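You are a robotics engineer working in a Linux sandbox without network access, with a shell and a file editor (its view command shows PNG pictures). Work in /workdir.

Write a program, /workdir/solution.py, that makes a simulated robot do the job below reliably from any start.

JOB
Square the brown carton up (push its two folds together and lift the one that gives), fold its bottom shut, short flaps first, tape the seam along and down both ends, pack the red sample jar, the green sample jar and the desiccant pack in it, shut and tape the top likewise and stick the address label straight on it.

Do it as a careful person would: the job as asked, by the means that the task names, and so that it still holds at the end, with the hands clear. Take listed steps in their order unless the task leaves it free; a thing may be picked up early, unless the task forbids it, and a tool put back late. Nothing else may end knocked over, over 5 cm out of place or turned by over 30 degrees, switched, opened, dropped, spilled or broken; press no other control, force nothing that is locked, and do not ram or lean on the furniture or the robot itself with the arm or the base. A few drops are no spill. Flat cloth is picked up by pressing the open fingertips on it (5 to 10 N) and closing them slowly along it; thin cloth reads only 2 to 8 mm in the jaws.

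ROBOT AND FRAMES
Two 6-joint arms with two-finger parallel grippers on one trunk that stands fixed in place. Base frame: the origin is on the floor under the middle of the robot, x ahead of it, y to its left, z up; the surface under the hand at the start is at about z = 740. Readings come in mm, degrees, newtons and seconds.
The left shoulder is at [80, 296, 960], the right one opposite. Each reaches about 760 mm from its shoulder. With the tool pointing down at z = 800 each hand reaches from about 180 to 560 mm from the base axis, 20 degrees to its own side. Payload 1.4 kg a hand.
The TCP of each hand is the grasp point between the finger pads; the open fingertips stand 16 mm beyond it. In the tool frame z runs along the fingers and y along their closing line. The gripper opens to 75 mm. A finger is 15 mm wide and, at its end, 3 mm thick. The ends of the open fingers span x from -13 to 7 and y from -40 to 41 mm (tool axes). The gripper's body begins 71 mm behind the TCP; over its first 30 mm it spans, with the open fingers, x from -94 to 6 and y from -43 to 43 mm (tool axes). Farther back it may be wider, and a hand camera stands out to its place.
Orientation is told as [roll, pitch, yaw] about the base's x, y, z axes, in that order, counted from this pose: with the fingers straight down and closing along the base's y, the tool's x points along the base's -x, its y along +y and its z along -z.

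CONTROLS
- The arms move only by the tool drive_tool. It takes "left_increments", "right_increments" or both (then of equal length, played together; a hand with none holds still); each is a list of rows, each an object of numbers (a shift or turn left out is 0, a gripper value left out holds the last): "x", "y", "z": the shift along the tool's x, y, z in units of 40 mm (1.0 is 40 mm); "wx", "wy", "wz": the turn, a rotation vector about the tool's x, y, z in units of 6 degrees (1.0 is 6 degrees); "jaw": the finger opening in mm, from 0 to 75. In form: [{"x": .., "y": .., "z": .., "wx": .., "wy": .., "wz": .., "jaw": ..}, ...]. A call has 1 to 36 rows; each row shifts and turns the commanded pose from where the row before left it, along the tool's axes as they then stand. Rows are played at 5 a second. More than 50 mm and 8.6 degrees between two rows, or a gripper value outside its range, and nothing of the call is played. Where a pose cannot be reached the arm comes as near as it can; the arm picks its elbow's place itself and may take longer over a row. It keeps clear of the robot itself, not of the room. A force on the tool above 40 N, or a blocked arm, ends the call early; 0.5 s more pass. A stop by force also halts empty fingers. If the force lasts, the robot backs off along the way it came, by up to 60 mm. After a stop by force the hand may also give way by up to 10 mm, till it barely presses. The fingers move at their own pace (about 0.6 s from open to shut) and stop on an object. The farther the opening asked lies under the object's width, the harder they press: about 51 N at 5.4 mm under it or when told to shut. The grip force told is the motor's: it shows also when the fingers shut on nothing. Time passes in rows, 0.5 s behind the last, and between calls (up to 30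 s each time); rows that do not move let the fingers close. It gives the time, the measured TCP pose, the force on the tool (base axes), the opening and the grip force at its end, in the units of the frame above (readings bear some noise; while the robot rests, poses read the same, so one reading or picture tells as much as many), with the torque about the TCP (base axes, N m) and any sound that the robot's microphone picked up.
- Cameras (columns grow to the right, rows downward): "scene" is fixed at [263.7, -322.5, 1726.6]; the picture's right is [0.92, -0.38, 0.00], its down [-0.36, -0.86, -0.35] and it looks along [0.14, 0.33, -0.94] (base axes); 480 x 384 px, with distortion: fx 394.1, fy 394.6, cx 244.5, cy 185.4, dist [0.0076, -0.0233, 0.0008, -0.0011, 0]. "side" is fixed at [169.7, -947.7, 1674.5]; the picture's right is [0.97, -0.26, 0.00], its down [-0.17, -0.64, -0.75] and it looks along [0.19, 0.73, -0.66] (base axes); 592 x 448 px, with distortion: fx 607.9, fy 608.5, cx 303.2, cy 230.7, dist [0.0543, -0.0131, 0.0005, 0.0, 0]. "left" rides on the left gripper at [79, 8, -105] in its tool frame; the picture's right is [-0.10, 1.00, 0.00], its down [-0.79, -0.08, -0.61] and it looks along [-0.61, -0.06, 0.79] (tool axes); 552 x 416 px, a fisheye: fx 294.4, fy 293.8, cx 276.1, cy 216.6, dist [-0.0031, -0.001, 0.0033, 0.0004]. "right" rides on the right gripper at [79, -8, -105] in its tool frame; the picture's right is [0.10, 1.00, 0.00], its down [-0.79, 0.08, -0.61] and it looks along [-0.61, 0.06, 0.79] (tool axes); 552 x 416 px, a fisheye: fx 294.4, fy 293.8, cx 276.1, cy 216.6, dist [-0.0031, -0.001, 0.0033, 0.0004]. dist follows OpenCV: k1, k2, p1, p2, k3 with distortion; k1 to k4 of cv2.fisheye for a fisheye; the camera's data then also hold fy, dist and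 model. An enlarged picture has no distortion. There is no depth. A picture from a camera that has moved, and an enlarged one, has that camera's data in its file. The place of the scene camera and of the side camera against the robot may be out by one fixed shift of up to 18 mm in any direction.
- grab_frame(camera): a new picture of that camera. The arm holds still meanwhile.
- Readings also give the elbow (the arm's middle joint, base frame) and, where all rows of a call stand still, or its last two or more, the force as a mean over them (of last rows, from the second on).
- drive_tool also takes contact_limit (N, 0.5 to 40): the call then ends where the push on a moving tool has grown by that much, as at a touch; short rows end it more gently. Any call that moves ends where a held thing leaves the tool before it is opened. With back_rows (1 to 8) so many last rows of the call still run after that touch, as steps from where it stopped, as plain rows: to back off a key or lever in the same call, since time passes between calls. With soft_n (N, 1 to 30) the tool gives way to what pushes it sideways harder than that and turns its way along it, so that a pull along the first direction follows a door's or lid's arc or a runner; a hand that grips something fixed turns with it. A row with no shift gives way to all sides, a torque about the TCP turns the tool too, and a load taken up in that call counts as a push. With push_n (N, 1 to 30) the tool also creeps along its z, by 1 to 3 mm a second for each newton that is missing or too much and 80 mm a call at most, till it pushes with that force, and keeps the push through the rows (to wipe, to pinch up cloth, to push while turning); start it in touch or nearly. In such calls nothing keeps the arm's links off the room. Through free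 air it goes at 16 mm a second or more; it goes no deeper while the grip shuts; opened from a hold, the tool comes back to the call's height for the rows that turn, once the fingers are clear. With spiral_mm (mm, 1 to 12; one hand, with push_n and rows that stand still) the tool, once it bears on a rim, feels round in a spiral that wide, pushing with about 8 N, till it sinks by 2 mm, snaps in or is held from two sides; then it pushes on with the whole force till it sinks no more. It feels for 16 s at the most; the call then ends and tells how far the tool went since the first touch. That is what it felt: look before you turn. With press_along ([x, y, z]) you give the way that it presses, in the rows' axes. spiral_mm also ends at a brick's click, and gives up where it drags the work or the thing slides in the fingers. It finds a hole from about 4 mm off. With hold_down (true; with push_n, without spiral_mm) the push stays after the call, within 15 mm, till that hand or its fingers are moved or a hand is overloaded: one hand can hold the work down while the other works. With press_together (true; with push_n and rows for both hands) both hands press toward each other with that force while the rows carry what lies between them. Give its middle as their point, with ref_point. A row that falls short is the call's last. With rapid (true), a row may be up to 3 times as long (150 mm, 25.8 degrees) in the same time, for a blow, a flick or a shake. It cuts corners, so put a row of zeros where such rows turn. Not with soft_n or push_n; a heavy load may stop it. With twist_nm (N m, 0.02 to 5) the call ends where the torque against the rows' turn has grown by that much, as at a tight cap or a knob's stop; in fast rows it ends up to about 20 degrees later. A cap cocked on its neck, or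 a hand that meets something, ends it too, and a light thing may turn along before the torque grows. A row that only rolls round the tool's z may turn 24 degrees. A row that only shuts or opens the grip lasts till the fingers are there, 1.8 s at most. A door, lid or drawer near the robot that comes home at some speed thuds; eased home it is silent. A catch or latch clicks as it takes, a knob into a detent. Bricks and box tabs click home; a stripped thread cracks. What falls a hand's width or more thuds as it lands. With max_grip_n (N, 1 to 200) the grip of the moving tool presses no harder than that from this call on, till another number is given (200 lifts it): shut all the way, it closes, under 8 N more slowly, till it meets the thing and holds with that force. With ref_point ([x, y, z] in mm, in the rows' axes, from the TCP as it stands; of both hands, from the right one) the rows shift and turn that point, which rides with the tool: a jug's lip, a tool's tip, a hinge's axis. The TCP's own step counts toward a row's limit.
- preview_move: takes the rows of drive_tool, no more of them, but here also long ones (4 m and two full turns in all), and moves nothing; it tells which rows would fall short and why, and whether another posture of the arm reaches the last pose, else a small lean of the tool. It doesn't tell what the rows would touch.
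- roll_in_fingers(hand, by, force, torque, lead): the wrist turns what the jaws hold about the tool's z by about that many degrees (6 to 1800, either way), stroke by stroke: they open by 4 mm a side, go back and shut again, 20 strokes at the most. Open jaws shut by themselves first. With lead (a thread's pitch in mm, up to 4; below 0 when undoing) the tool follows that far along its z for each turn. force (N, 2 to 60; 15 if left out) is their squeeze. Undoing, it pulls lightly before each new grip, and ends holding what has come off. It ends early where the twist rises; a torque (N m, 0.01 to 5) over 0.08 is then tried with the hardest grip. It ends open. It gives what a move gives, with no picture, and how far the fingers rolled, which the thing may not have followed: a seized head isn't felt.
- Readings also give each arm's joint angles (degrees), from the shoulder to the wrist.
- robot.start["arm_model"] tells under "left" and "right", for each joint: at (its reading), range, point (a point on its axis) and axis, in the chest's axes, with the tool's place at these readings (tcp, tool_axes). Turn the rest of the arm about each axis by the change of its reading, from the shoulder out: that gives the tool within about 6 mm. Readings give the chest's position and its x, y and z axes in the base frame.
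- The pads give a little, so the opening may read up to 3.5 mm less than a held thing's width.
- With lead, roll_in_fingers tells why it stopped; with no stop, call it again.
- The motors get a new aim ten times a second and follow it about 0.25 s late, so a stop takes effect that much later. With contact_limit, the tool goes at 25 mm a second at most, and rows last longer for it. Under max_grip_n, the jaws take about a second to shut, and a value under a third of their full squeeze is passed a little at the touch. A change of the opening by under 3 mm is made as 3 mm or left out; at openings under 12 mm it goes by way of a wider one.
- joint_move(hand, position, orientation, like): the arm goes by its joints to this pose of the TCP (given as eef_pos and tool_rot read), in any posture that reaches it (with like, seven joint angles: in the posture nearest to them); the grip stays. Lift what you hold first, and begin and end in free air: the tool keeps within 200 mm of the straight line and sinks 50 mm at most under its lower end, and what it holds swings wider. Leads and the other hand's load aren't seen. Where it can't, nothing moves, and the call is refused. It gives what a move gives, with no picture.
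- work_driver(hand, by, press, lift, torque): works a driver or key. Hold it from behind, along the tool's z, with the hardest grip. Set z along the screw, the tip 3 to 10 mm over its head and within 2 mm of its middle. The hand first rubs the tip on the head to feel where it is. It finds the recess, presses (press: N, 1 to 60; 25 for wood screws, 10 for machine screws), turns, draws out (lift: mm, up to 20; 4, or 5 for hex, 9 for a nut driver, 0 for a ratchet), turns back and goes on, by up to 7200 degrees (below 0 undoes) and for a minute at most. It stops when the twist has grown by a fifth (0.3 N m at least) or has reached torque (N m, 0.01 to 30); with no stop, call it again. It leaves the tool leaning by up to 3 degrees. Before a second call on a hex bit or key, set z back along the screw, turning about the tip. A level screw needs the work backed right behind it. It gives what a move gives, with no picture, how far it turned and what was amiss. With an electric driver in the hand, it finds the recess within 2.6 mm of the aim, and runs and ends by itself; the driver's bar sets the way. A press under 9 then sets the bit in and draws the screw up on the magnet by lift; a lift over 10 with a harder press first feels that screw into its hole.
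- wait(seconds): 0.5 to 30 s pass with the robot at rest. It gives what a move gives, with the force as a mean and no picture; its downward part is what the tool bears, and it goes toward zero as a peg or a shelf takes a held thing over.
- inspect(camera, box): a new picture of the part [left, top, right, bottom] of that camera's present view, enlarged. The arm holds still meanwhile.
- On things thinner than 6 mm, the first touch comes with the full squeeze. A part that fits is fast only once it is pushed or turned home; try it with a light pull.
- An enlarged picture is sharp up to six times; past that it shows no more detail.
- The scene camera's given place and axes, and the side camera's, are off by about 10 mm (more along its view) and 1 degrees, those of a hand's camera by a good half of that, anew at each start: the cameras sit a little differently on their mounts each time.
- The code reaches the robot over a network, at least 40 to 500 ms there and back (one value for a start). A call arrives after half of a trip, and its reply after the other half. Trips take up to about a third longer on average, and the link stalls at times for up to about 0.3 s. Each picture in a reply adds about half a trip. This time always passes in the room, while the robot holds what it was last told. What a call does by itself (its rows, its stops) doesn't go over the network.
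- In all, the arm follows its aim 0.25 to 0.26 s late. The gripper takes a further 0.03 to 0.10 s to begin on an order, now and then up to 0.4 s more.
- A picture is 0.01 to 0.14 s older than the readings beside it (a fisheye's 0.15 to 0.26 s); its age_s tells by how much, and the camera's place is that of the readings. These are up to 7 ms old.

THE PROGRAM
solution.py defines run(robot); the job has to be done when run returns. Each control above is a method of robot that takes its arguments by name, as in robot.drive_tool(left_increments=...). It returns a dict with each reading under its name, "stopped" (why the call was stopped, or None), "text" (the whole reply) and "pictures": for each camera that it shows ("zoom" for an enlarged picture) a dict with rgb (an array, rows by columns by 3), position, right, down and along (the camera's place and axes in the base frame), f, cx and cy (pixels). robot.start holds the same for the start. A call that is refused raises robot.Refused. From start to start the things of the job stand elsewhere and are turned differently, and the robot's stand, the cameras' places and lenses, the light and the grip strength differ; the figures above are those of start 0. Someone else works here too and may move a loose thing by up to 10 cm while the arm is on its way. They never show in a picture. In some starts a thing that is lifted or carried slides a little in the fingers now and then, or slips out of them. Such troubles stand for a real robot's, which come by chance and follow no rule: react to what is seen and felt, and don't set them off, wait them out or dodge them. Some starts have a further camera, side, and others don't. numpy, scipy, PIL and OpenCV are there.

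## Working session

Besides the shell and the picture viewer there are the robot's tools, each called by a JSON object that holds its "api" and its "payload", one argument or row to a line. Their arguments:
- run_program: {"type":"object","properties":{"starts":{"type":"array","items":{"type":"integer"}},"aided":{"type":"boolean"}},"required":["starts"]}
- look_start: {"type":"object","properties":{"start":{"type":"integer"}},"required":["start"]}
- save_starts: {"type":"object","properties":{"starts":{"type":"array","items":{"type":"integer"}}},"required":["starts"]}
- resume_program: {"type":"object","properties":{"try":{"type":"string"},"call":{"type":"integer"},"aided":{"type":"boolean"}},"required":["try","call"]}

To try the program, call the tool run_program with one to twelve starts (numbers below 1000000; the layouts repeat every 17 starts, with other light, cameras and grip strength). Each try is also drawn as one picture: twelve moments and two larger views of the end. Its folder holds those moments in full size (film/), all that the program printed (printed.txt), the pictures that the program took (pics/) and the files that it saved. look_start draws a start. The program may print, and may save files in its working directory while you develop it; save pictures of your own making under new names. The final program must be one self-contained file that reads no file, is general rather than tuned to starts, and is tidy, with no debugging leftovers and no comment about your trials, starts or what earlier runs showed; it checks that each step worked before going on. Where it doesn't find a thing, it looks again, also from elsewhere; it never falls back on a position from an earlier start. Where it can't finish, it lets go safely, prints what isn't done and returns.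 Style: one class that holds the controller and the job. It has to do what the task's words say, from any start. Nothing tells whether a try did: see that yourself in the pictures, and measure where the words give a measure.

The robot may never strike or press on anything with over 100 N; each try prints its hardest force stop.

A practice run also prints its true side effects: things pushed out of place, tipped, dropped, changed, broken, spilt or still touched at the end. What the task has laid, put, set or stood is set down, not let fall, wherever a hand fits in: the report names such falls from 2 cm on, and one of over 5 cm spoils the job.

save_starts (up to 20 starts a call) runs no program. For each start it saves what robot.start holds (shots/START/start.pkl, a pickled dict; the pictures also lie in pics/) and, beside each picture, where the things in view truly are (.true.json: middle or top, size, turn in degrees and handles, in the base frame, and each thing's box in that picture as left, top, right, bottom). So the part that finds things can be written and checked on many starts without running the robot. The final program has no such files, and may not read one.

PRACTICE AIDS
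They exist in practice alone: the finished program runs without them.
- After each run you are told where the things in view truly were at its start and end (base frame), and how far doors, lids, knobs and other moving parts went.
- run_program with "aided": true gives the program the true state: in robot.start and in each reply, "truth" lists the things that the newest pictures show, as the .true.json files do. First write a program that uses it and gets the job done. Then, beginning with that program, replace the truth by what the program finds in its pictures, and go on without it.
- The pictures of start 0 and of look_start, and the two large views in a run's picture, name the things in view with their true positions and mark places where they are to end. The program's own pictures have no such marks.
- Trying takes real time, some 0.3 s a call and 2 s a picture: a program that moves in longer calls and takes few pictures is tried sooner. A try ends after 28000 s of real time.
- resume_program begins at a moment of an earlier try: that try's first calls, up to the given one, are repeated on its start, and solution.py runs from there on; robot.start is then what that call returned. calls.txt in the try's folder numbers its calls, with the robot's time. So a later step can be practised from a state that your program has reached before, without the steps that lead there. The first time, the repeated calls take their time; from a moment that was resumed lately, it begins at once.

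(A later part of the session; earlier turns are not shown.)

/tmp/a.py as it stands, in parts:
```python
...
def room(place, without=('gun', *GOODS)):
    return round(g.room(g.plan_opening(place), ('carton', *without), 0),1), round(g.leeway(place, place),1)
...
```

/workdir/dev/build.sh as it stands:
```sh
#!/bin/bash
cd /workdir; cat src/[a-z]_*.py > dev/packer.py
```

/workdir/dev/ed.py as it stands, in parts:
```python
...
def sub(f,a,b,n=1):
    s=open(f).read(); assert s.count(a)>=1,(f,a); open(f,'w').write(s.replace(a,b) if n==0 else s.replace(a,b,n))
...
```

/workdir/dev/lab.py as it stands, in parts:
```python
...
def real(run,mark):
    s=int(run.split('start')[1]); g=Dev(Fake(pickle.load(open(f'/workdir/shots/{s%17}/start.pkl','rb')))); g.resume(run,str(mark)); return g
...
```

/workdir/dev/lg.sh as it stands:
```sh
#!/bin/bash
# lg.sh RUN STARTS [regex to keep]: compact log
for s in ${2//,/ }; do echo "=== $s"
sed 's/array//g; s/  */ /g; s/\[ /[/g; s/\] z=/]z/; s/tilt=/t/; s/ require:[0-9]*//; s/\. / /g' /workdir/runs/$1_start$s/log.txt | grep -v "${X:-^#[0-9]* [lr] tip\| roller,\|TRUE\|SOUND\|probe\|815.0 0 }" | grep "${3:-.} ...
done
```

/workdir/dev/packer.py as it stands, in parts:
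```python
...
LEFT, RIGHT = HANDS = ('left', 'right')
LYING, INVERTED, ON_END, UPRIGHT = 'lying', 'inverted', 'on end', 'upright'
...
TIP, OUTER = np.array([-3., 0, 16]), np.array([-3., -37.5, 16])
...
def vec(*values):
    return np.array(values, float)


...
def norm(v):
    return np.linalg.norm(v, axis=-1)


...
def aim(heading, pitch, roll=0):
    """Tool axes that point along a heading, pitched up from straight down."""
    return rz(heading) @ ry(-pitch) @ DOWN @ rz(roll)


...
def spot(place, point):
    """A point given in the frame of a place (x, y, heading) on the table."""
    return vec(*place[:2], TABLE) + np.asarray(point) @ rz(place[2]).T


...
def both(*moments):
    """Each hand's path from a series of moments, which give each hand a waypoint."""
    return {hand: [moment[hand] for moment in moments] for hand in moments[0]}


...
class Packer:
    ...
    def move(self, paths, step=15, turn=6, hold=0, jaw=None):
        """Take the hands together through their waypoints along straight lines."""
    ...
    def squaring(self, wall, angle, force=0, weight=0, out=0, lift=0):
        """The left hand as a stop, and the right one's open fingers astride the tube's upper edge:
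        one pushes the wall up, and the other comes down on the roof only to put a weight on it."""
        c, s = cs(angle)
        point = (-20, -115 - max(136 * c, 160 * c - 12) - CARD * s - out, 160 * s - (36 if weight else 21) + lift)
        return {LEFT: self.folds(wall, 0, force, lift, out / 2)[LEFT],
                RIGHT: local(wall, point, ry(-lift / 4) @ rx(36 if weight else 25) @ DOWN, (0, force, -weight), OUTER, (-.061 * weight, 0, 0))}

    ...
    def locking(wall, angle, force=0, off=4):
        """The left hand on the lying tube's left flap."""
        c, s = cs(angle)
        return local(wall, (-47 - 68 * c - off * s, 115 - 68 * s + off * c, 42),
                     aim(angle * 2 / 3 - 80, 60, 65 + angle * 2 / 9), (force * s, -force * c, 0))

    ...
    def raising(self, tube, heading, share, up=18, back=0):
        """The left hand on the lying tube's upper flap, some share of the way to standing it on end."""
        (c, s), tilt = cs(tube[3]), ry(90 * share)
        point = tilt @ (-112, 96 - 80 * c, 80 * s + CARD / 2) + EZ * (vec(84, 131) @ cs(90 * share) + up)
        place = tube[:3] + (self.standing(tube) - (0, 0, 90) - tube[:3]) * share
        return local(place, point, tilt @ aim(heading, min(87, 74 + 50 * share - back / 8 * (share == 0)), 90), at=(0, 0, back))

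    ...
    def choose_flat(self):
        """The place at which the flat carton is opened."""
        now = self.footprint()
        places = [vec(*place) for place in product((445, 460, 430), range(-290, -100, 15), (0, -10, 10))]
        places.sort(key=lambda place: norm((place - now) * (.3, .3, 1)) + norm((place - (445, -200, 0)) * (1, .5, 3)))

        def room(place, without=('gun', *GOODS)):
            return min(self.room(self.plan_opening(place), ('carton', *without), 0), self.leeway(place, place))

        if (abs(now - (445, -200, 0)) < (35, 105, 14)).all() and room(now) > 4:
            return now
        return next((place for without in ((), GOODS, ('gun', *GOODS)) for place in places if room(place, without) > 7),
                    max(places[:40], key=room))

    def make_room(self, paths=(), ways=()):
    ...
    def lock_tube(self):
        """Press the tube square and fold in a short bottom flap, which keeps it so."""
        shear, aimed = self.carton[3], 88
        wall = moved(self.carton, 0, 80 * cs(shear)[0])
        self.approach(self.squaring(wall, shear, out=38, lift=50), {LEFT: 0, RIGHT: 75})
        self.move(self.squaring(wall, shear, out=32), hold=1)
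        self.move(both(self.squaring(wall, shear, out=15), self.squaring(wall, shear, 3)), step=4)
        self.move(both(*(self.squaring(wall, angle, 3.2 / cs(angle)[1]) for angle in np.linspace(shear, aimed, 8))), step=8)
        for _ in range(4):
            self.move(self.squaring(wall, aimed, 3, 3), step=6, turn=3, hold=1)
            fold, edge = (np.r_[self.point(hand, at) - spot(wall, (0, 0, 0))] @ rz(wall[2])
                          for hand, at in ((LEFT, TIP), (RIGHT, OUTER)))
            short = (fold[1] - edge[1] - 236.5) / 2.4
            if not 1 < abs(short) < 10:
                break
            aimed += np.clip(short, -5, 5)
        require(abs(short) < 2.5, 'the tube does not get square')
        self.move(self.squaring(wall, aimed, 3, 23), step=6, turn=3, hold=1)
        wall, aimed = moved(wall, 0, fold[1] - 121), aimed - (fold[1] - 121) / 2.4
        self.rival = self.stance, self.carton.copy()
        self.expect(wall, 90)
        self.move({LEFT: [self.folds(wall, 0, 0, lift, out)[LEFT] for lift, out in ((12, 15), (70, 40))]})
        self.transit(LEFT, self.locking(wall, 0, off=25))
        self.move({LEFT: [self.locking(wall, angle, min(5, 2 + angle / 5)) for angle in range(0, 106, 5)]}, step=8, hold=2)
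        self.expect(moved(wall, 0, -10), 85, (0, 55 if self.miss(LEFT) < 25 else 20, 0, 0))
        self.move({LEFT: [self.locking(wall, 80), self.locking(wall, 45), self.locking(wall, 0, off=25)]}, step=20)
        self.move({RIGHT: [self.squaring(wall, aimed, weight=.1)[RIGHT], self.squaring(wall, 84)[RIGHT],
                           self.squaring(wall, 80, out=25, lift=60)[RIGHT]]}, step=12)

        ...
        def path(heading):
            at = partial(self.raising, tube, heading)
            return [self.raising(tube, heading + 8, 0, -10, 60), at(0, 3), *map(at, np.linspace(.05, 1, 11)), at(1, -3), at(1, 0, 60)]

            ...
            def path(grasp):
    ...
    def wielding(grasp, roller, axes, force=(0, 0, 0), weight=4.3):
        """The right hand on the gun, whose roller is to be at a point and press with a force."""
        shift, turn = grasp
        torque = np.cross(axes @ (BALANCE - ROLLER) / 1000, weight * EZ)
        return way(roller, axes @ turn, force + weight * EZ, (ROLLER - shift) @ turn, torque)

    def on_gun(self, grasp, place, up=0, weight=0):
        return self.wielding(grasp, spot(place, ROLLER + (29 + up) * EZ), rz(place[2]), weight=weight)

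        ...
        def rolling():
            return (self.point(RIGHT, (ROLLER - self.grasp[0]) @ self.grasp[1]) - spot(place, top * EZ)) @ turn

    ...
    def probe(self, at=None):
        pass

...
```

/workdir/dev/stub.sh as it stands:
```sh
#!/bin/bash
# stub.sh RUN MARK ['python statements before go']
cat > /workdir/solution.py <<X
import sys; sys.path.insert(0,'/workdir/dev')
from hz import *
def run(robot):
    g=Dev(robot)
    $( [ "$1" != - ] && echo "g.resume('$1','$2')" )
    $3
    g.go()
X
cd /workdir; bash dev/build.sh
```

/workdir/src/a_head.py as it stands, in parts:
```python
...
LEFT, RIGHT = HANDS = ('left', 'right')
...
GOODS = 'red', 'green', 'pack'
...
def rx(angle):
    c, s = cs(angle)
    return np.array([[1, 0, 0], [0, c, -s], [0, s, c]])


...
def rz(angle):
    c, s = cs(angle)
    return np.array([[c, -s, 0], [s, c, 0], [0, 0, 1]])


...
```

```bash
cd /workdir; grep -n "    def " src/e_close.py; awk '/def gun_way|def gripping|# ---- tap/{f=1} f' src/e_close.py
```

```text
4:    def facing(self, heading):
12:    def on_flap(self, place, side, angle, along=102, pitch=80, force=0, up=0, back=0, radius=55):
19:    def bring(self, heading, shift=0, slack=0):
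32:            def path(grasp):
36:                def at(share, up, back=0):
54:    def fold_pair(self, place, flaps, hinge, reach, torque, end, postures):
60:        def tip(hand, change, angle, off=4, share=0):
67:        def tips(change):
80:    def fold_short(self):
85:    def roll_flap(self, flap, rest):
92:    def overbend(self, flap):
96:    def fold_far(self):
102:        def wedge(height, pitch, y, force=0):
116:    def fold_near(self):
131:    def press_long(self):
139:    def wielding(grasp, roller, axes, force=(0, 0, 0), weight=4.3):
145:    def on_gun(self, grasp, place, up=0, weight=0):
148:    def plan_gun(self, grasp, *places):
151:    def take_gun(self, grasp):
164:    def sight_gun(self, lifted):
169:        def grasp(x):
172:        def score(x):
180:    def lay_gun(self, place, over=90):
187:    def swing_gun(self):
193:    def shift_gun(self, goal):
194:        def plan(grasp):
204:    def gun_astray(self):
207:    def return_gun(self):
211:    def ready_gun(self, zone, grasps):
213:        def fits(place, margin, grasps):
229:    def tape(self):
237:        def roller(x, z, lean, push=0, weight=0):
240:        def rolling():
243:        def astride(x, y, z, force=0):
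246:        def amid(heading, z, push=0):
292:    def inspect_tape(self):
296:        def taped(camera, points):
309:    def roll_quarter(self):
317:        def squeeze(posture, angle, up=0, force=8, out=0, weight=0):
324:        def plan(posture):
342:    def probe(self, at=None):
    # ---- taping

    @staticmethod
    def wielding(grasp, roller, axes, force=(0, 0, 0), weight=4.3):
        """The right hand on the gun, whose roller is to be at a point and press with a force."""
        shift, turn = grasp
        torque = np.cross(axes @ (BALANCE - ROLLER) / 1000, weight * EZ)
        return way(roller, axes @ turn, force + weight * EZ, (ROLLER - shift) @ turn, torque)

    def on_gun(self, grasp, place, up=0, weight=0):
        return self.wielding(grasp, spot(place, ROLLER + (29 + up) * EZ), rz(place[2]), weight=weight)

    def plan_gun(self, grasp, *places):
        return {RIGHT: [self.on_gun(grasp, place, up) for place in places for up in (0, 85)]}

    def take_gun(self, grasp):
        place = self.place['gun']
        self.transit(RIGHT, self.on_gun(grasp, place, 85), jaw=62)
        self.confirm('gun', RIGHT)
        self.move({RIGHT: self.on_gun(grasp, place)}, step=10, hold=1)
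        self.grip(RIGHT, 0)
        require(17 < self.width(RIGHT) < 27, 'the gun is not in the fingers')
        del self.things['gun']
        self.held = RIGHT, 'gun', partial(self.lay_gun, place)
        self.gun_home = place if self.gun_home is None else self.gun_home
        pitch = rotvec(rz(-place[2]) @ self.pose(RIGHT)[1] @ grasp[1].T)[1]
        self.grasp, self.load[RIGHT] = (grasp[0], ry(pitch) @ grasp[1]), (GUN - grasp[0]) @ grasp[1]

    def sight_gun(self, lifted):
        """See how the gun sits in the fingers: lying, how deep; lifted, how far it has rocked."""
        camera, (shift, turn) = self.view(self.shoot(RIGHT)), self.grasp
        position, axes = self.pose(RIGHT, camera['joints'])

        def grasp(x):
            return shift + x * (1, 1, not lifted), ry(x[2] * lifted) @ turn

        def score(x):
            shift, turn = grasp(x)
            return self.overlap(camera, [(hue, position + (points - 29 * EZ - shift) @ turn @ axes.T) for hue, points in ROLL])

        x = climb(score, (0, 0, 0), (6, 3, 5))[0]
        self.grasp = grasp(x)
        require(norm(x) < 15, 'the gun has slid in the fingers')

    def lay_gun(self, place, over=90):
        self.transit(RIGHT, self.on_gun(self.grasp, place, over, 4.3), step=25)
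        self.move({RIGHT: [self.on_gun(self.grasp, place, 12, 4.3), self.on_gun(self.grasp, place)]}, step=8, turn=4, hold=1)
        self.note('gun', place)
        self.release(RIGHT, 62)
        self.move({RIGHT: self.on_gun(self.grasp, place, 85)})

    def swing_gun(self):
        """Push the end of the handle round toward the robot."""
        start, end = (spot(self.place['gun'], point) for point in ((-40, -35, 28), (-25, 65, 28)))
        self.touch([(start, 40, 0), (start, 0, 0), (end, 0, 0), (end, 40, 0)], product((-30, 0, -60), (25, 45)), 0, ('gun',))
        self.look_for('gun')

    def shift_gun(self, goal):
        def plan(grasp):
            return self.plan_gun(grasp, self.place['gun'], goal)

        if self.best(FORWARD, plan, without=('gun',), opening=62) is None:
            self.swing_gun()
        self.take_gun(self.choose(FORWARD, plan, without=('gun',), opening=62))
        self.move({RIGHT: self.on_gun(self.grasp, self.place['gun'], 20, 4.3)}, step=10)
        self.lay_gun(goal, 20)
        self.look_for('gun')

    def gun_astray(self):
        return self.gun_home is not None and norm((self.place['gun'] - self.gun_home) * (1, 1, 2)) > 25

    def return_gun(self):
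        self.look_for('gun')
        self.shift_gun(self.gun_home)

    def ready_gun(self, zone, grasps):
        """See that the gun lies clear of a zone, and so that it can be taken by some grasps."""
        def fits(place, margin, grasps):
            bounds = self.bounds('gun', place)
            gap = min(distance(zone, bounds).min(), distance(corners(bounds).reshape(-1, 3), self.things['placard']).min())
            return gap > 2 * margin and all(self.room(self.plan_gun(grasp, place), ('gun',), 62) > margin for grasp in grasps)

        if fits(self.place['gun'], 4, grasps):
            return
        now = self.place['gun']
        places = [vec(x, now[1] + y, heading) for x in np.arange(max(self.near_edge + 10, 280), 540, 20)
                  for y in range(-160, 121, 20) for heading in (-5, 10, 25, 35, 45)]
        places.sort(key=lambda place: norm(spot(place, BALANCE) - spot(now, BALANCE)) + abs(place[2] - 30))
        wishes = [(margin, [FORWARD[1], *wanted]) for wanted in ([REVERSED], grasps) for margin in (10, 5)]
        goal = next((place for wish in wishes for place in places if fits(place, *wish)), None)
        require(goal is not None, 'there is no place for the gun')
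        self.shift_gun(goal)

    def tape(self):
        """Hold the long flaps shut and run the gun up the far end, along the seam and down the near end."""
        self.bring(TAPING)
        self.look_for('gun')
        self.ready_gun(self.make_room(), [REVERSED])
        place, top = self.facing(TAPING), HINGE[self.stance] + CARD
        turn = rz(place[2])

        def roller(x, z, lean, push=0, weight=0):
            return self.wielding(self.grasp, spot(place, (x, 0, top + z)), turn @ rx(90) @ rz(lean - 90), turn @ (push, 0, -weight))

        def rolling():
            return (self.point(RIGHT, (ROLLER - self.grasp[0]) @ self.grasp[1]) - spot(place, top * EZ)) @ turn

        def astride(x, y, z, force=0):
            return local(place, (x, y, top + z), aim(0, 32 + z / 12), -force * EZ)

        def amid(heading, z, push=0):
            return local(place, (-15, 4, top + z), aim(heading, 52 + z / 8, -60), push * (heading / 10 - 6) * EZ)

        amid = partial(amid, self.choose((-60, -55, -50, -45), lambda heading: {LEFT: [amid(heading, 30)]}, good=5))
        self.approach({LEFT: astride(-75, 0, 100)}, 75)
        self.move({LEFT: [astride(-75, 0, 50 * (1 - f), 14 * f) for f in np.linspace(0, 1, 6)]}, step=10)
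        self.move({LEFT: [astride(-75, 0, 0, force) for force in (22, 22, 14)]}, step=10, jaw=45)
        self.rival = self.stance, self.carton.copy()
        self.expect(flaps=[90] * 4)
        self.take_gun(REVERSED)
        self.sight_gun(False)
        self.move({RIGHT: self.on_gun(self.grasp, self.place['gun'], 90, 4.3)}, step=12)
        self.transit(RIGHT, roller(165, -50, 8), step=25)
        self.sight_gun(True)
        self.move({RIGHT: [roller(131, -50, 8), roller(131, -50, 8, -5)]}, step=6, hold=2)
        self.move({RIGHT: [roller(131, -30, 8, -6), roller(131, -8, 8, -6)]}, step=6)
        self.move({RIGHT: [roller(131, -8, 8), roller(135, 34, 14), roller(102, 34, 14)]}, step=8, hold=1)
        self.move({RIGHT: [roller(102, 12, 14), roller(102, 12, 14, 0, 8)]}, step=6, hold=1)
        self.probe()
        require(abs(rolling()[2] - 12) < 10, 'the roller is not on top')
        self.move({RIGHT: roller(52, 12, 15, 0, 10)}, step=6)
        self.move({LEFT: [astride(-75, 0, 0), astride(-92, 0, 28), astride(-140, 60, 60)]}, step=12)
        self.park(LEFT)
        self.move({RIGHT: [roller(-20, 12, 20, 0, 9), roller(-55, 12, 25, 0, 9), roller(-88, 12, 35, 0, 8)]}, step=7, hold=1)
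        astray = rolling() - (-88, 0, 12)
        self.move({RIGHT: roller(-109 - astray[0], 12, 35, 0, 8)}, step=6, hold=1)
        self.probe()
        top += astray[2]
        self.move({RIGHT: [roller(-106, 14, 35), roller(-112, 26, 42), roller(-146, 22, 50), roller(-146, -16, 55)]}, step=6)
        self.transit(LEFT, amid(30), jaw=0)
        self.move({LEFT: [amid(0), amid(0, 1)]}, step=8)
        self.probe()
        self.move({RIGHT: [roller(-131, -16, 55), roller(-131, -16, 55, 5.5)]}, step=6, hold=1)
        self.probe()
        self.move({RIGHT: roller(-131, -55, 58, 5.5)}, step=6, hold=1)
        self.probe()
        self.move({RIGHT: roller(-131, -55, 36, 5)}, step=6, turn=4)
        self.probe()
        self.move({RIGHT: [roller(-131, -55, 36), roller(-170, -55, 45)]}, step=10)
        self.probe()
        self.stroked = True
        self.move({LEFT: [amid(0), amid(30)]})
        self.park(LEFT)
        self.move({RIGHT: roller(-170, 100, 25)}, step=10)
        self.lay_gun(self.place['gun'])

    def inspect_tape(self):
        """See whether the tape runs along the whole seam and far enough down both ends."""
        place, top = self.facing(TAPING), HINGE[self.stance] + CARD

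        def taped(camera, points):
            lines = spot(place, np.array(points)[:, None] + np.outer((-50, -8, 8, 50), EY))
            return (sample(camera['warm'], project(camera, lines)) @ (-1, 1, 1, -1) > .4).all()

        self.transit(RIGHT, (*self.pose(RIGHT, LOOKOUT), np.zeros(6)))
        far, near = ([(x, 0, top - z) for z in (14, 23, 32, 41)] for x in (118.4, -118.4))
        if (taped(self.view(self.shoot(RIGHT)), far) and taped(self.cameras[1], near)
                and taped(self.cameras[0], [(x, 0, top) for x in np.linspace(-108, 108, 19)])):
            self.taped.add(self.stance)
        self.stroked = False

    # ---- turning over

    def roll_quarter(self):
        """Squeeze the long walls, with the hands level so that their tips grip, and roll the carton a quarter turn."""
        heading, along, low, high, goal, shift, stance = {
            INVERTED: (TAPING, 0, 117, 118.4, moved(self.stations[ROLLING], -14, 0), 14, ON_END),
            ON_END: (ROLLING, -44, 118.4, 98, vec(480, self.stations[TAPING][1] + 15, -38), 0, UPRIGHT)}[self.stance]
        self.bring(heading, slack=16 * (self.stance == ON_END))
        start = moved(self.facing(heading), along, 0)

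        def squeeze(posture, angle, up=0, force=8, out=0, weight=0):
            aside, (turn, roll), base = posture
            axes = {LEFT: aim(turn, 78, roll), RIGHT: ry(base + angle) @ rx(90) @ DOWN @ ry(12.5)}
            place, height = start + (goal - aside * vec(.8, 1, 0) - start) * angle / 90, vec(low, high) @ cs(angle) + up
            return {hand: local(place, (0, side * (83.4 + out), height), axes[hand], (0, -side * force, weight), (-5, 0, 16))
                    for hand, side in SIDE.items()}

        def plan(posture):
            return both(*(squeeze(posture, *moment) for moment in ((0, 15, 0, 30), (0,), (45,), (90, -3), (90, 15, 0, 30))))

        postures = product((0, 15, 30), ((-45, -45), (-41, -55), (-47, -75), (-47, -100)), (248, 243, 253, 238, 233))
        posture = self.choose(postures, plan, good=6, without=('carton', 'gun', *GOODS))
        self.make_room(plan(posture))
        at = partial(squeeze, posture)
        self.approach(at(0, 15, 0, 30), {LEFT: 0, RIGHT: 60})
        self.move(both(at(0, 0, 0, 5), at(0, 0, 0, -1), at(0)), step=6, hold=1)
        require(max(map(self.miss, HANDS)) < 20, 'the carton is not between the fingers')
        self.rival, self.stance = (self.stance, self.carton.copy()), stance
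        self.expect(moved(goal - posture[0] * vec(.8, 1, 0), shift, 0), 90, [90 * (stance == ON_END)] * 4)
        for angles in ((0, 10, 20), (30, 40, 50), (60, 70, 80, 90)):
            self.move(both(*(at(angle, 16, weight=.9) for angle in angles)), step=10, turn=4)
            self.probe()
            require(max(map(self.miss, HANDS)) < 25, 'the carton has slipped')
        self.move(both(at(90, -3), at(90, -1, 0), at(90, 0, 0, 10), at(90, 15, 0, 30)), step=8)

    def probe(self, at=None):
        pass
```

```bash
cd /workdir; cat > /tmp/t.py <<'X'
import sys,glob,re
for f in sorted(glob.glob('/workdir/runs/09[2-9]_start*/log.txt')+glob.glob('/workdir/runs/1??_start*/log.txt')):
    if len(sys.argv)>1 and not any(a in f for a in sys.argv[1:]): continue
    L=open(f).read().split('\n'); out=[]; s=None; rows=[]
    for l in L:
        if 'sight True' in l:
            v=[float(x) for x in re.findall(r'-?\d+\.?\d*',l)]; s=f'({v[0]:.0f},{v[2]:.0f},r{v[4]:.0f})'; rows=[]; out.append([s,rows])
        if l.startswith('   tape'): rows.append([int(x) for x in re.findall(r'-?\d+',l)])
    print(f.split('/')[3],' '.join(s+('ok' if len(r)==3 and min(map(min,r))>20 else 'BAD'+'/'.join(''.join('#' if x>20 else '.' for x in q) for q in r)) for s,r in out))
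X
python3 /tmp/t.py | grep '('; grep -n "TRUE\|roller," runs/099_start60/log.txt | sed -n 1,42p | cut -c1-170 | awk 'NR<=6 || (NR>=15 && NR<=20) || (NR>=29&& NR<=34)'
```

```text
092_start11 (36,8,r1)ok (36,5,r1)ok
092_start13 (35,9,r1)ok (33,6,r0)ok
092_start14 (36,10,r-0)ok (36,12,r-0)ok
092_start15 (32,8,r1)ok (32,10,r1)ok
092_start16 (34,10,r-1)ok (29,8,r-0)ok
092_start6 (34,7,r-0)ok (34,13,r-2)ok
093_start17 (35,5,r-1)ok (32,9,r-0)BAD####/.... (33,10,r1)BAD (33,8,r0)BAD
093_start20 (36,10,r-0)ok (35,11,r-4)ok
093_start21 (34,9,r-0)ok (32,10,r1)ok
093_start22 (39,6,r-1)ok (40,8,r-2)ok
093_start24 (34,6,r0)ok (32,8,r-0)BAD####/.... (34,8,r-2)BAD####/....
093_start27 (36,10,r-0)ok (32,12,r-4)ok
093_start29 (35,7,r-0)ok (32,7,r-1)ok
096_start40 (35,9,r0)ok (35,10,r-1)ok
096_start41 (38,6,r-1)ok (35,4,r-0)ok
096_start45 (32,9,r0)ok
099_start51 (34,5,r-3)ok (35,2,r-0)ok
099_start52 (32,4,r1)ok
099_start54 (30,5,r-0)ok (29,2,r-0)ok
099_start55 (36,5,r-1)ok (36,4,r-0)ok
099_start59 (38,8,r0)ok (37,9,r0)ok
099_start60 (35,7,r-0)ok (34,11,r-2)BAD####/####/..................# (34,14,r-1)BAD####/####/..............##### (34,13,r-2)BAD####/####/..............##### (31,11,r-2)BAD####/####/..............##### (33,11,r-1)BAD####/####/..............##### (30,13,r-4)BAD####/####/..............##### (32,12,r-1)BAD####/####/..............##### (32,13,r-0)BAD####/####/..............##### (34,8,r-1)ok
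099_start61 (39,8,r-1)ok (39,7,r0)ok
099_start64 (36,4,r-1)ok (30,7,r-1)ok
55:   roller,centre,handle [103.6  -0.6   9.3] [118.6  -0.2 159.4] [ 78.4   0.  245.7] z axis [ 0. -1.  0.]
56:   TRUE centre,handle [119.9  -2.1 160.1] [ 80.7  -0.2 246.1] tilt 89 yaw -39.0 -35.0
62:   roller,centre,handle [-104.5   -4.    12.1] [-147.1   -2.6  156.7] [-216.9   -1.3  221.6] z axis [-0. -1.  0.]
63:   TRUE centre,handle [-144.2   -3.3  154.1] [-213.9    0.4  220.1] tilt 89 yaw -38.0 -35.0
67:   roller,centre,handle [-147.7    2.6  -14.7] [-233.5    0.7  109.3] [-320.    -0.2  149.1] z axis [ 0. -1. -0.]
68:   TRUE centre,handle [-230.7    2.6  109.1] [-316.8    3.4  149.1] tilt 91 yaw -35.0 -35.0
148:   roller,centre,handle [97.1 -7.   7.3] [114.1  -5.1 157.1] [ 75.   -3.9 244. ] z axis [-0. -1.  0.]
149:   TRUE centre,handle [116.5  -6.9 158.2] [ 77.6  -3.6 245.2] tilt 88 yaw -46.0 145.0
153:   roller,centre,handle [-106.4  -10.4   10.1] [-149.1   -8.   154.7] [-218.9   -6.8  219.5] z axis [-0. -1.  0.]
154:   TRUE centre,handle [-146.7   -9.3  152.2] [-215.3   -3.7  218.2] tilt 88 yaw -40.0 145.0
158:   roller,centre,handle [-152.1   -1.1  -16.6] [-237.3   -2.7  107.8] [-323.7   -3.6  147.9] z axis [ 0. -1. -0.]
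159:   TRUE centre,handle [-230.1   -1.8  104.2] [-316.4    1.2  144.2] tilt 89 yaw -37.0 145.0
198:   roller,centre,handle [97.6 -7.9  7.2] [114.8  -5.7 157. ] [ 75.9  -4.2 243.9] z axis [-0. -1.  0.]
199:   TRUE centre,handle [114.6  -6.3 158.2] [ 75.7  -3.7 245.2] tilt 88 yaw -43.0 144.0
204:   roller,centre,handle [-106.   -12.4   10. ] [-148.6   -9.4  154.7] [-218.3   -7.4  219.5] z axis [-0. -1.  0.]
205:   TRUE centre,handle [-148.1  -10.6  152.2] [-217.6   -6.7  218.2] tilt 88 yaw -39.0 144.0
209:   roller,centre,handle [-150.3   -1.3  -17.6] [-236.    -2.7  106.5] [-322.5   -3.5  146.3] z axis [ 0. -1. -0.]
210:   TRUE centre,handle [-236.2   -1.6  107.2] [-322.2   -2.3  147.2] tilt 90 yaw -36.0 144.0
```

```bash
cd /workdir; cat > /tmp/t.py <<'X'
import sys,glob,re
num=lambda l:[float(x) for x in re.findall(r'-?\d+\.?\d*',l)]
for f in sorted(glob.glob('/workdir/runs/09[2-9]_start*/log.txt')+glob.glob('/workdir/runs/1??_start*/log.txt')):
    if len(sys.argv)>1 and not any(a in f for a in sys.argv[1:]): continue
    L=open(f).read().split('\n'); out=[]; s=None; rows=[]
    for l in L:
        if 'sight True' in l:
            v=num(l); s=f'z{v[2]:.0f}'; rows=[]; ro=[]; out.append([s,rows,ro])
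        if l.startswith('   tape'): rows.append(num(l))
        if 'roller,' in l and out: v=num(l); ro.append(f'{v[1]:.0f}/{v[2]:.0f}^{(v[7]-v[1]):.0f}')
    print(f.split('/')[3],' | '.join(s+' '+' '.join(ro[:2])+(' ok' if len(r)==3 and min(map(min,r))>20 else ' BAD'+''.join('#' if x>20 else '.' for x in r[-1][::2]) if r else ' ?') for s,r,ro in out))
X
python3 /tmp/t.py | grep ' z'
```

```text
092_start11 z8 1/8^1 4/-17^-2 ok | z5 2/8^1 5/-19^-1 ok
092_start13 z9 -1/8^2 1/-17^0 ok | z6 -4/5^5 4/-19^1 ok
092_start14 z10 -3/11^1 0/-12^-0 ok | z12 -9/10^3 -0/-11^-1 ok
092_start15 z8 -3/8^2 0/-15^0 ok | z10 -0/10^0 1/-17^-2 ok
092_start16 z10 -2/8^1 2/-15^-2 ok | z8 -5/5^2 2/-18^-1 ok
092_start6 z7 -1/8^2 1/-14^-1 ok | z13 -5/7^4 1/-14^-2 ok
093_start17 z5 0/8^1 0/-15^-1 ok | z9 -5/6^4 -1/-71^-1 BAD.. | z10 -6/4^4 -3/-82^0 ? | z8 -3/5^3 1/-84^-0 ?
093_start20 z10 3/12^-0 3/-12^-1 ok | z11 2/11^-0 3/-14^-1 ok
093_start21 z9 -3/8^1 -1/-15^0 ok | z10 -7/5^4 0/-17^-0 ok
093_start22 z6 -2/8^2 1/-14^-1 ok | z8 -6/7^4 -0/-15^-1 ok
093_start24 z6 0/9^1 4/-14^-3 ok | z8 -3/8^3 5/-54^-2 BAD.. | z8 -2/8^2 5/-74^-4 BAD..
093_start27 z10 -4/5^3 2/-17^-2 ok | z12 -3/4^2 1/-21^-2 ok
093_start29 z7 -3/8^2 1/-14^-1 ok | z7 -6/6^4 1/-17^-0 ok
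096_start40 z9 -1/7^3 -5/12^4 ok | z10 -4/6^3 -6/10^5 ok
096_start41 z6 -1/10^0 -1/14^2 ok | z4 1/9^0 -0/12^2 ok
096_start45 z9 1/16^-2 -2/18^0 ok
099_start51 z5 0/12^-2 -4/14^1 ok | z2 1/10^-2 -4/12^1 ok
099_start52 z4 -4/7^2 -6/11^3 ok
099_start54 z5 -2/9^-0 -3/12^1 ok | z2 -5/6^1 -7/10^3 ok
099_start55 z5 -2/6^2 -6/8^4 ok | z4 -6/3^4 -5/6^4 ok
099_start59 z8 -0/6^2 -4/10^3 ok | z9 -3/5^4 -7/7^6 ok
099_start60 z7 -1/9^1 -4/12^3 ok | z11 -7/7^3 -10/10^4 BAD.........# | z14 -8/7^4 -12/10^5 BAD.......### | z13 -9/8^4 -13/10^5 BAD.......### | z11 -9/10^3 -14/11^5 BAD.......### | z11 -11/9^5 -13/12^5 BAD.......### | z13 -13/8^6 -17/10^6 BAD.......### | z12 -12/8^6 -16/11^6 BAD.......### | z13 -13/9^5 -16/11^5 BAD.......### | z8 -4/7^2 -6/10^4 ok
099_start61 z8 1/12^-1 -2/14^1 ok | z7 -3/10^2 -6/12^4 ok
099_start64 z4 2/10^-0 -2/13^2 ok | z7 -2/8^4 -3/11^5 ok
```

```bash
cd /workdir; cat > /tmp/p.py <<'X'
import sys; sys.path.insert(0,'/workdir/dev')
from ed import *
sub(E,"self.move({RIGHT: self.on_gun(grasp, place)}, step=10, hold=1)","self.move({RIGHT: self.on_gun(grasp, place, -4)}, step=10, hold=1)")
sub(E,"""        turn = rz(place[2])

        def roller(x, z, lean, push=0, weight=0):
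            return self.wielding(self.grasp, spot(place, (x, 0, top + z)), turn @ rx(90) @ rz(lean - 90), turn @ (push, 0, -weight))
""","""        turn, aside = rz(place[2]), 3

        def roller(x, z, lean, push=0, weight=0):
            point = spot(place, (x, aside * (z > 0), top + z))
            return self.wielding(self.grasp, point, turn @ rx(90) @ rz(lean - 90), turn @ (push, 0, -weight))
""")
sub(E,"""        self.move({RIGHT: roller(52, 12, 15, 0, 10)}, step=6)
""","""        aside -= rolling()[1]
        self.move({RIGHT: [roller(106, 12, 14, 0, 8), roller(52, 12, 15, 0, 10)]}, step=6)
        self.probe()
""")
sub(E,"""        self.move({RIGHT: [roller(-20, 12, 20, 0, 9), roller(-55, 12, 25, 0, 9), roller(-88, 12, 35, 0, 8)]}, step=7, hold=1)
        astray = rolling() - (-88, 0, 12)
""","""        for legs in (((-20, 20, 9),), ((-55, 25, 9), (-88, 35, 8))):
            aside -= .7 * rolling()[1]
            self.move({RIGHT: [roller(x, 12, lean, 0, weight) for x, lean, weight in legs]}, step=7, hold=1)
            self.probe()
        astray = rolling() - (-88, 0, 12)
""")
sub(E,"""        top += astray[2]
""","""        top, aside = top + astray[2], 0
""")
sub(D,"""        return next((place for without in ((), GOODS, ('gun', *GOODS)) for place in places if room(place, without) > 7),
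                    max(places[:40], key=room))
""","""        best = next((place for without in ((), GOODS, ('gun', *GOODS)) for place in places if room(place, without) > 7),
                    max(places[:40], key=room))
        return now if norm((best - now) * (1, 1, 2)) < 10 and room(now) > -1 else best
""")
X
cat dev/ed.py; python3 /tmp/p.py; bash dev/stub.sh 099_start53 107 "g.loud=3; g.pr=200; g.most=0; g.until=lambda g,n: g.robot.n>120"
```

```text
import os; os.chdir('/workdir')
def sub(f,a,b,n=1):
    s=open(f).read(); assert s.count(a)>=1,(f,a); open(f,'w').write(s.replace(a,b) if n==0 else s.replace(a,b,n))
def between(f,a,b,new):
    s=open(f).read(); i=s.index(a); j=s.index(b,i) if b else len(s); open(f,'w').write(s[:i]+new+s[j:])
A,B,C,D,E,F='src/a_head.py','src/b_arm.py','src/c_see.py','src/d_erect.py','src/e_close.py','src/f_fill.py'
G='src/g_label.py'
H='src/h_job.py'
```

{"api": "resume_program", "payload": {
  "try": "099_start53",
  "call": 107,
  "aided": true
}}

```text
start 53: the program ran to its end; ended at 300 s after 40 calls; force stops 0; side effects: none; picture: runs/100_start53/film.png
truly, at the start (base frame, mm): brown carton middle [500.0, -211.0, 742.0], turned -73.0 degrees; red sample jar middle [569.0, 140.0, 760.0], turned 179.0 degrees; brown carton inside top [458.0, -224.0, 823.0], turned -73.0 degrees; green sample jar middle [451.0, 72.0, 760.0], turned 68.0 degrees; desiccant pack middle [564.0, 8.0, 752.0], turned 129.0 degrees; address label middle [703.0, 62.0, 815.0], turned -123.0 degrees; brown carton left bottom flap middle [407.0, -203.0, 748.0], turned to 0.0 degrees (shut 90.0, open 0.0); brown carton front bottom flap middle [413.0, -238.0, 742.0], turned to 0.0 degrees (shut 90.0, open 0.0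); brown carton left wall middle [490.0, -178.0, 748.0], turned to 2.0 degrees (shut 90.0, open 0.0); brown carton left top flap middle [574.0, -153.0, 748.0], turned to 0.0 degrees (shut 90.0, open 0.0); brown carton back bottom flap middle [459.0, -391.0, 751.0], turned to 0.0 degrees (shut 90.0, open 0.0); brown carton front top flap middle [588.0, -185.0, 742.0], turned to 0.0 degrees (shut 90.0, open 0.0); brown carton back wall middle [547.0, -365.0, 751.0], turned to 178.0 degrees (shut 90.0, open 0.0)
truly, at the end (base frame, mm): brown carton middle [455.0, -142.0, 742.0], turned -96.0 degrees; red sample jar middle [569.0, 140.0, 760.0], turned 179.0 degrees; brown carton inside top [411.0, -137.0, 824.0], turned -96.0 degrees; green sample jar middle [449.0, 141.0, 760.0], turned 68.0 degrees; desiccant pack middle [435.0, 257.0, 752.0], turned -123.0 degrees; address label middle [703.0, 62.0, 815.0], turned -123.0 degrees; brown carton back bottom flap middle [364.0, -145.0, 906.0], turned to 0.0 degrees (shut 90.0, open 0.0); brown carton back wall middle [455.0, -155.0, 906.0], turned to 94.5 degrees (shut 90.0, open 0.0); brown carton right bottom flap middle [356.0, -255.0, 824.0], turned to -0.0 degrees (shut 90.0, open 0.0); brown carton left wall middle [467.0, -32.0, 825.0], turned to 85.5 degrees (shut 90.0, open 0.0); brown carton left bottom flap middle [391.0, -55.0, 822.0], turned to 50.2 degrees (shut 90.0, open 0.0); brown carton back top flap middle [545.0, -164.0, 905.0], turned to 0.0 degrees (shut 90.0, open 0.0); brown carton right wall middle [443.0, -264.0, 824.0], turned to 85.5 degrees (shut 90.0, open 0.0); brown carton left top flap middle [554.0, -41.0, 824.0], turned to 0.0 degrees (shut 90.0, open 0.0)
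truly, parts that move: brown carton left bottom flap turns from 90 (shut) to 0 (open) degrees: 0 at the start, 0 to 82.5 on the way, 50.2 at the end; brown carton front bottom flap turns from 90 (shut) to 0 (open) degrees: 0 at the start, -1.8 to 0.2 on the way, -1.8 at the end; brown carton left wall turns from 90 (shut) to 0 (open) degrees: 2 at the start, 2 to 99 on the way, 85.5 at the end; brown carton left top flap turns from 90 (shut) to 0 (open) degrees: 0 at the start, 0 to 0 on the way, 0 at the end; brown carton back bottom flap turns from 90 (shut) to 0 (open) degrees: 0 at the start, 0 to 0 on the way, 0 at the end; brown carton front top flap turns from 90 (shut) to 0 (open) degrees: 0 at the start, 0 to 0.1 on the way, 0.1 at the end; brown carton back wall turns from 90 (shut) to 0 (open) degrees: 178 at the start, 81 to 178 on the way, 94.5 at the end; brown carton back top flap turns from 90 (shut) to 0 (open) degrees: 0 at the start, 0 to 0 on the way, 0 at the end
```

```bash
cd /workdir; X=zzz W=200 bash dev/lg.sh 100 53 | cut -c1-140; ls runs/100_start53/pics/*zoom.png | tr '\n' ' '
```

```text
=== 53

#110 seen [453 -199 0 37 7 -1 2 5] | [452.8 -199.1 -90.7]z790 t0? >lock_tube
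#116 lock_tube:1192 rw=36 [452.8 -199.1 -90.7]z790 t0
#116 lock_tube:1192 l tip=[436.3 -2.2 749.6] e=[2.1 -1.3 5.5] er=[-0.4 -0.3 -0.4] F=[-0.5 0 1.8] w=0.0
#116 lock_tube:1192 r tip=[431 -366.9 834 ] e=[-0.6 -1.5 2.6] er=[0.2 -0.5 -0 ] F=[-3.3 1.9 -0.6] w=75.0
#119 lock_tube:1193 rw=37 [452.8 -194.1 -90.7]z792 t0
#119 lock_tube:1193 l tip=[427 -16 740.3] e=[-6.8 0.8 -3.5] er=[0.1 1 -0.9] F=[-1.6 3.3 3.5] w=0.0
#119 lock_tube:1193 r tip=[428.8 -324.4 829.3] e=[-2.6 8.4 -2.4] er=[2.6 1.3 -0.2] F=[0.7 -2.2 -0.6] w=75.0
#122 lock_tube:1194 rw=82 [454.5 -138.6 -90.7]z832 t4
#122 lock_tube:1194 l tip=[424.9 -19 740.2] e=[-8.9 -2.2 -3.6] er=[0.1 1.4 -1 ] F=[-1.7 2.9 3.1] w=0.0
#122 lock_tube:1194 r tip=[433.2 -224.2 902.5] e=[0.6 -0.8 7.5] er=[2 -0.1 -0.3] F=[5.5 -4.9 3.7] w=75.0
#125 lock_tube:1196 rw=87 [455 -138.6 -89.7]z824 t0
#125 lock_tube:1196 l tip=[424.8 -19.1 740.2] e=[-8.9 -2.3 -3.5] er=[0.1 1.4 -1 ] F=[-2.3 2.2 3.6] w=0.0
#125 lock_tube:1196 r tip=[433.3 -226.1 885.8] e=[0.8 1.5 -0.1] er=[-0.8 0 0.5] F=[-3.5 -0.2 0.8] w=75.0
#128 lock_tube:1204 rw=87 [455 -139.1 -89.7]z824 t0
#128 lock_tube:1204 l tip=[424.8 -19.1 740.2] e=[-8.9 -2.3 -3.5] er=[0.1 1.4 -1 ] F=[-1.5 1.8 1.8] w=0.0
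#128 lock_tube:1204 r tip=[432.8 -225.2 888.5] e=[0.4 2.4 2.6] er=[-0.4 0.3 0.5] F=[0.5 -1.6 23.1] w=75.0
#131 lock_tube:1208 rw=87 [455 -139.1 -89.7]z824 t0
#131 lock_tube:1208 l tip=[433.9 18.1 808.7] e=[-0.4 0.3 -5.2] er=[0.3 0.6 0.2] F=[2.7 -1.8 -2.6] w=0.0
#135 lock_tube:1210 lbf=82 rw=88 [468 -144.1 -95.7]z824 t0
#135 lock_tube:1210 l tip=[417.3 -75 775.4] e=[-3.1 16 -6.1] er=[3.7 0.6 1.1] F=[-7.7 4.5 1.8] w=0.0
#138 lock_tube:1212 lbf=82 rw=88 [468 -144.1 -95.7]z824 t0
#138 lock_tube:1212 l tip=[342.7 0.2 779.6] e=[3.3 -0.4 -2.4] er=[0.1 -0 0.4] F=[1.3 -1.6 -0.8] w=0.0
#141 lock_tube:1213 lbf=50 rw=86 [462.5 -145.1 -95.7]z824 t0
#141 lock_tube:1213 r tip=[430.5 -273.5 948.8] e=[2.5 -0.3 -2.9] er=[-0.4 0.7 -0.1] F=[-0.5 0.9 -0.2] w=75.0
#147 seen [461 -146 -5 87 2 55 1 2] | lbf=50 rw=86 [462.5 -145.1 -95.7]z824 t0 >stand_up
halted
== end call 147 t=299.2
runs/100_start53/pics/138_zoom.png runs/100_start53/pics/147_zoom.png runs/100_start53/pics/150_zoom.png runs/100_start53/pics/153_zoom.png runs/100_start53/pics/156_zoom.png runs/100_start53/pics/159_zoom.png runs/100_start53/pics/162_zoom.png runs/100_start53/pics/166_zoom.png runs/100_start53/pics/169_zoom.png runs/100_start53/pics/172_zoom.png runs/100_start53/pics/175_zoom.png 
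```

```bash
cd /workdir; cat > /tmp/p.py <<'X'
import sys; sys.path.insert(0,'/workdir/dev')
from ed import *
sub(D,"aim(angle * 2 / 3 - 80, 60, 65 + angle * 2 / 9)","aim(angle * 2 / 3 - 80 - min(wall[2], 0), 60, 65 + angle * 2 / 9)")
sub(D,"shear, aimed = self.carton[3], 88\n","shear, aimed = self.carton[3], 90\n        span = (235, 232, 228)[self.tries[LYING, 'lock_tube'] % 3]\n")
sub(D,"""            fold, edge = (np.r_[self.point(hand, at) - spot(wall, (0, 0, 0))] @ rz(wall[2])
                          for hand, at in ((LEFT, TIP), (RIGHT, OUTER)))
            short = (fold[1] - edge[1] - 236.5) / 2.4
""","""            fold, edge = ((self.point(hand, at) - spot(wall, (0, 0, 0))) @ rz(wall[2])
                          for hand, at in ((LEFT, TIP), (RIGHT, OUTER)))
            short = (fold[1] - edge[1] - span) / 2.4
""")
X
python3 /tmp/p.py; bash dev/build.sh; cat > /tmp/a.py <<'X'
import sys; sys.path.insert(0,"/workdir/dev")
from lab import *
g=real('099_start53',145)
for x in (440,465,490):
  for y in (-170,-120,-70):
    o=[]
    for a in (-20,-10,0,10):
        wall=vec(x,y,a); hold=g.squaring(wall,90,3,23)
        r=g.room(both(*(hold|{LEFT:g.locking(wall,*st)} for st in ((0,0,25),(30,4),(70,5),(105,5.5)))),('carton','gun',*GOODS),0)
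        tube=vec(x,y,a,86,0,55,0,0)
        def path(heading):
            at = partial(g.raising, tube, heading)
            return [g.raising(tube, heading + 8, 0, -10, 60), at(0, 3), *map(at, np.linspace(.05, 1, 11)), at(1, -3), at(1, 0, 60)]
        s=max(g.room({LEFT:path(h)},('carton','gun',*GOODS)) for h in (-65,-72,-58,-80,-50))
        o.append(f'{r:4.0f}/{s:3.0f}')
    print(x,y,*o)
X
python3 /tmp/a.py
```

```text
440 -170   16/ 16   11/ 17    6/ 15   -1/ 15
440 -120   14/ 11   11/ 12    6/ 13   -1/ 13
440 -70    3/  2    9/  7    6/  8   -1/  6
465 -170   22/ 14   21/ 17   14/ 15   -1/ 15
465 -120   13/  9   18/ 15   16/ 13    5/ 15
465 -70    1/ -0    7/  8   14/  9    8/  9
490 -170   20/ 12   24/ 17    9/ 15  -10/ 15
490 -120   11/  7   16/ 13   16/ 13   -2/ 15
490 -70   -0/ -2    5/  7   11/ 13    3/ 13
```

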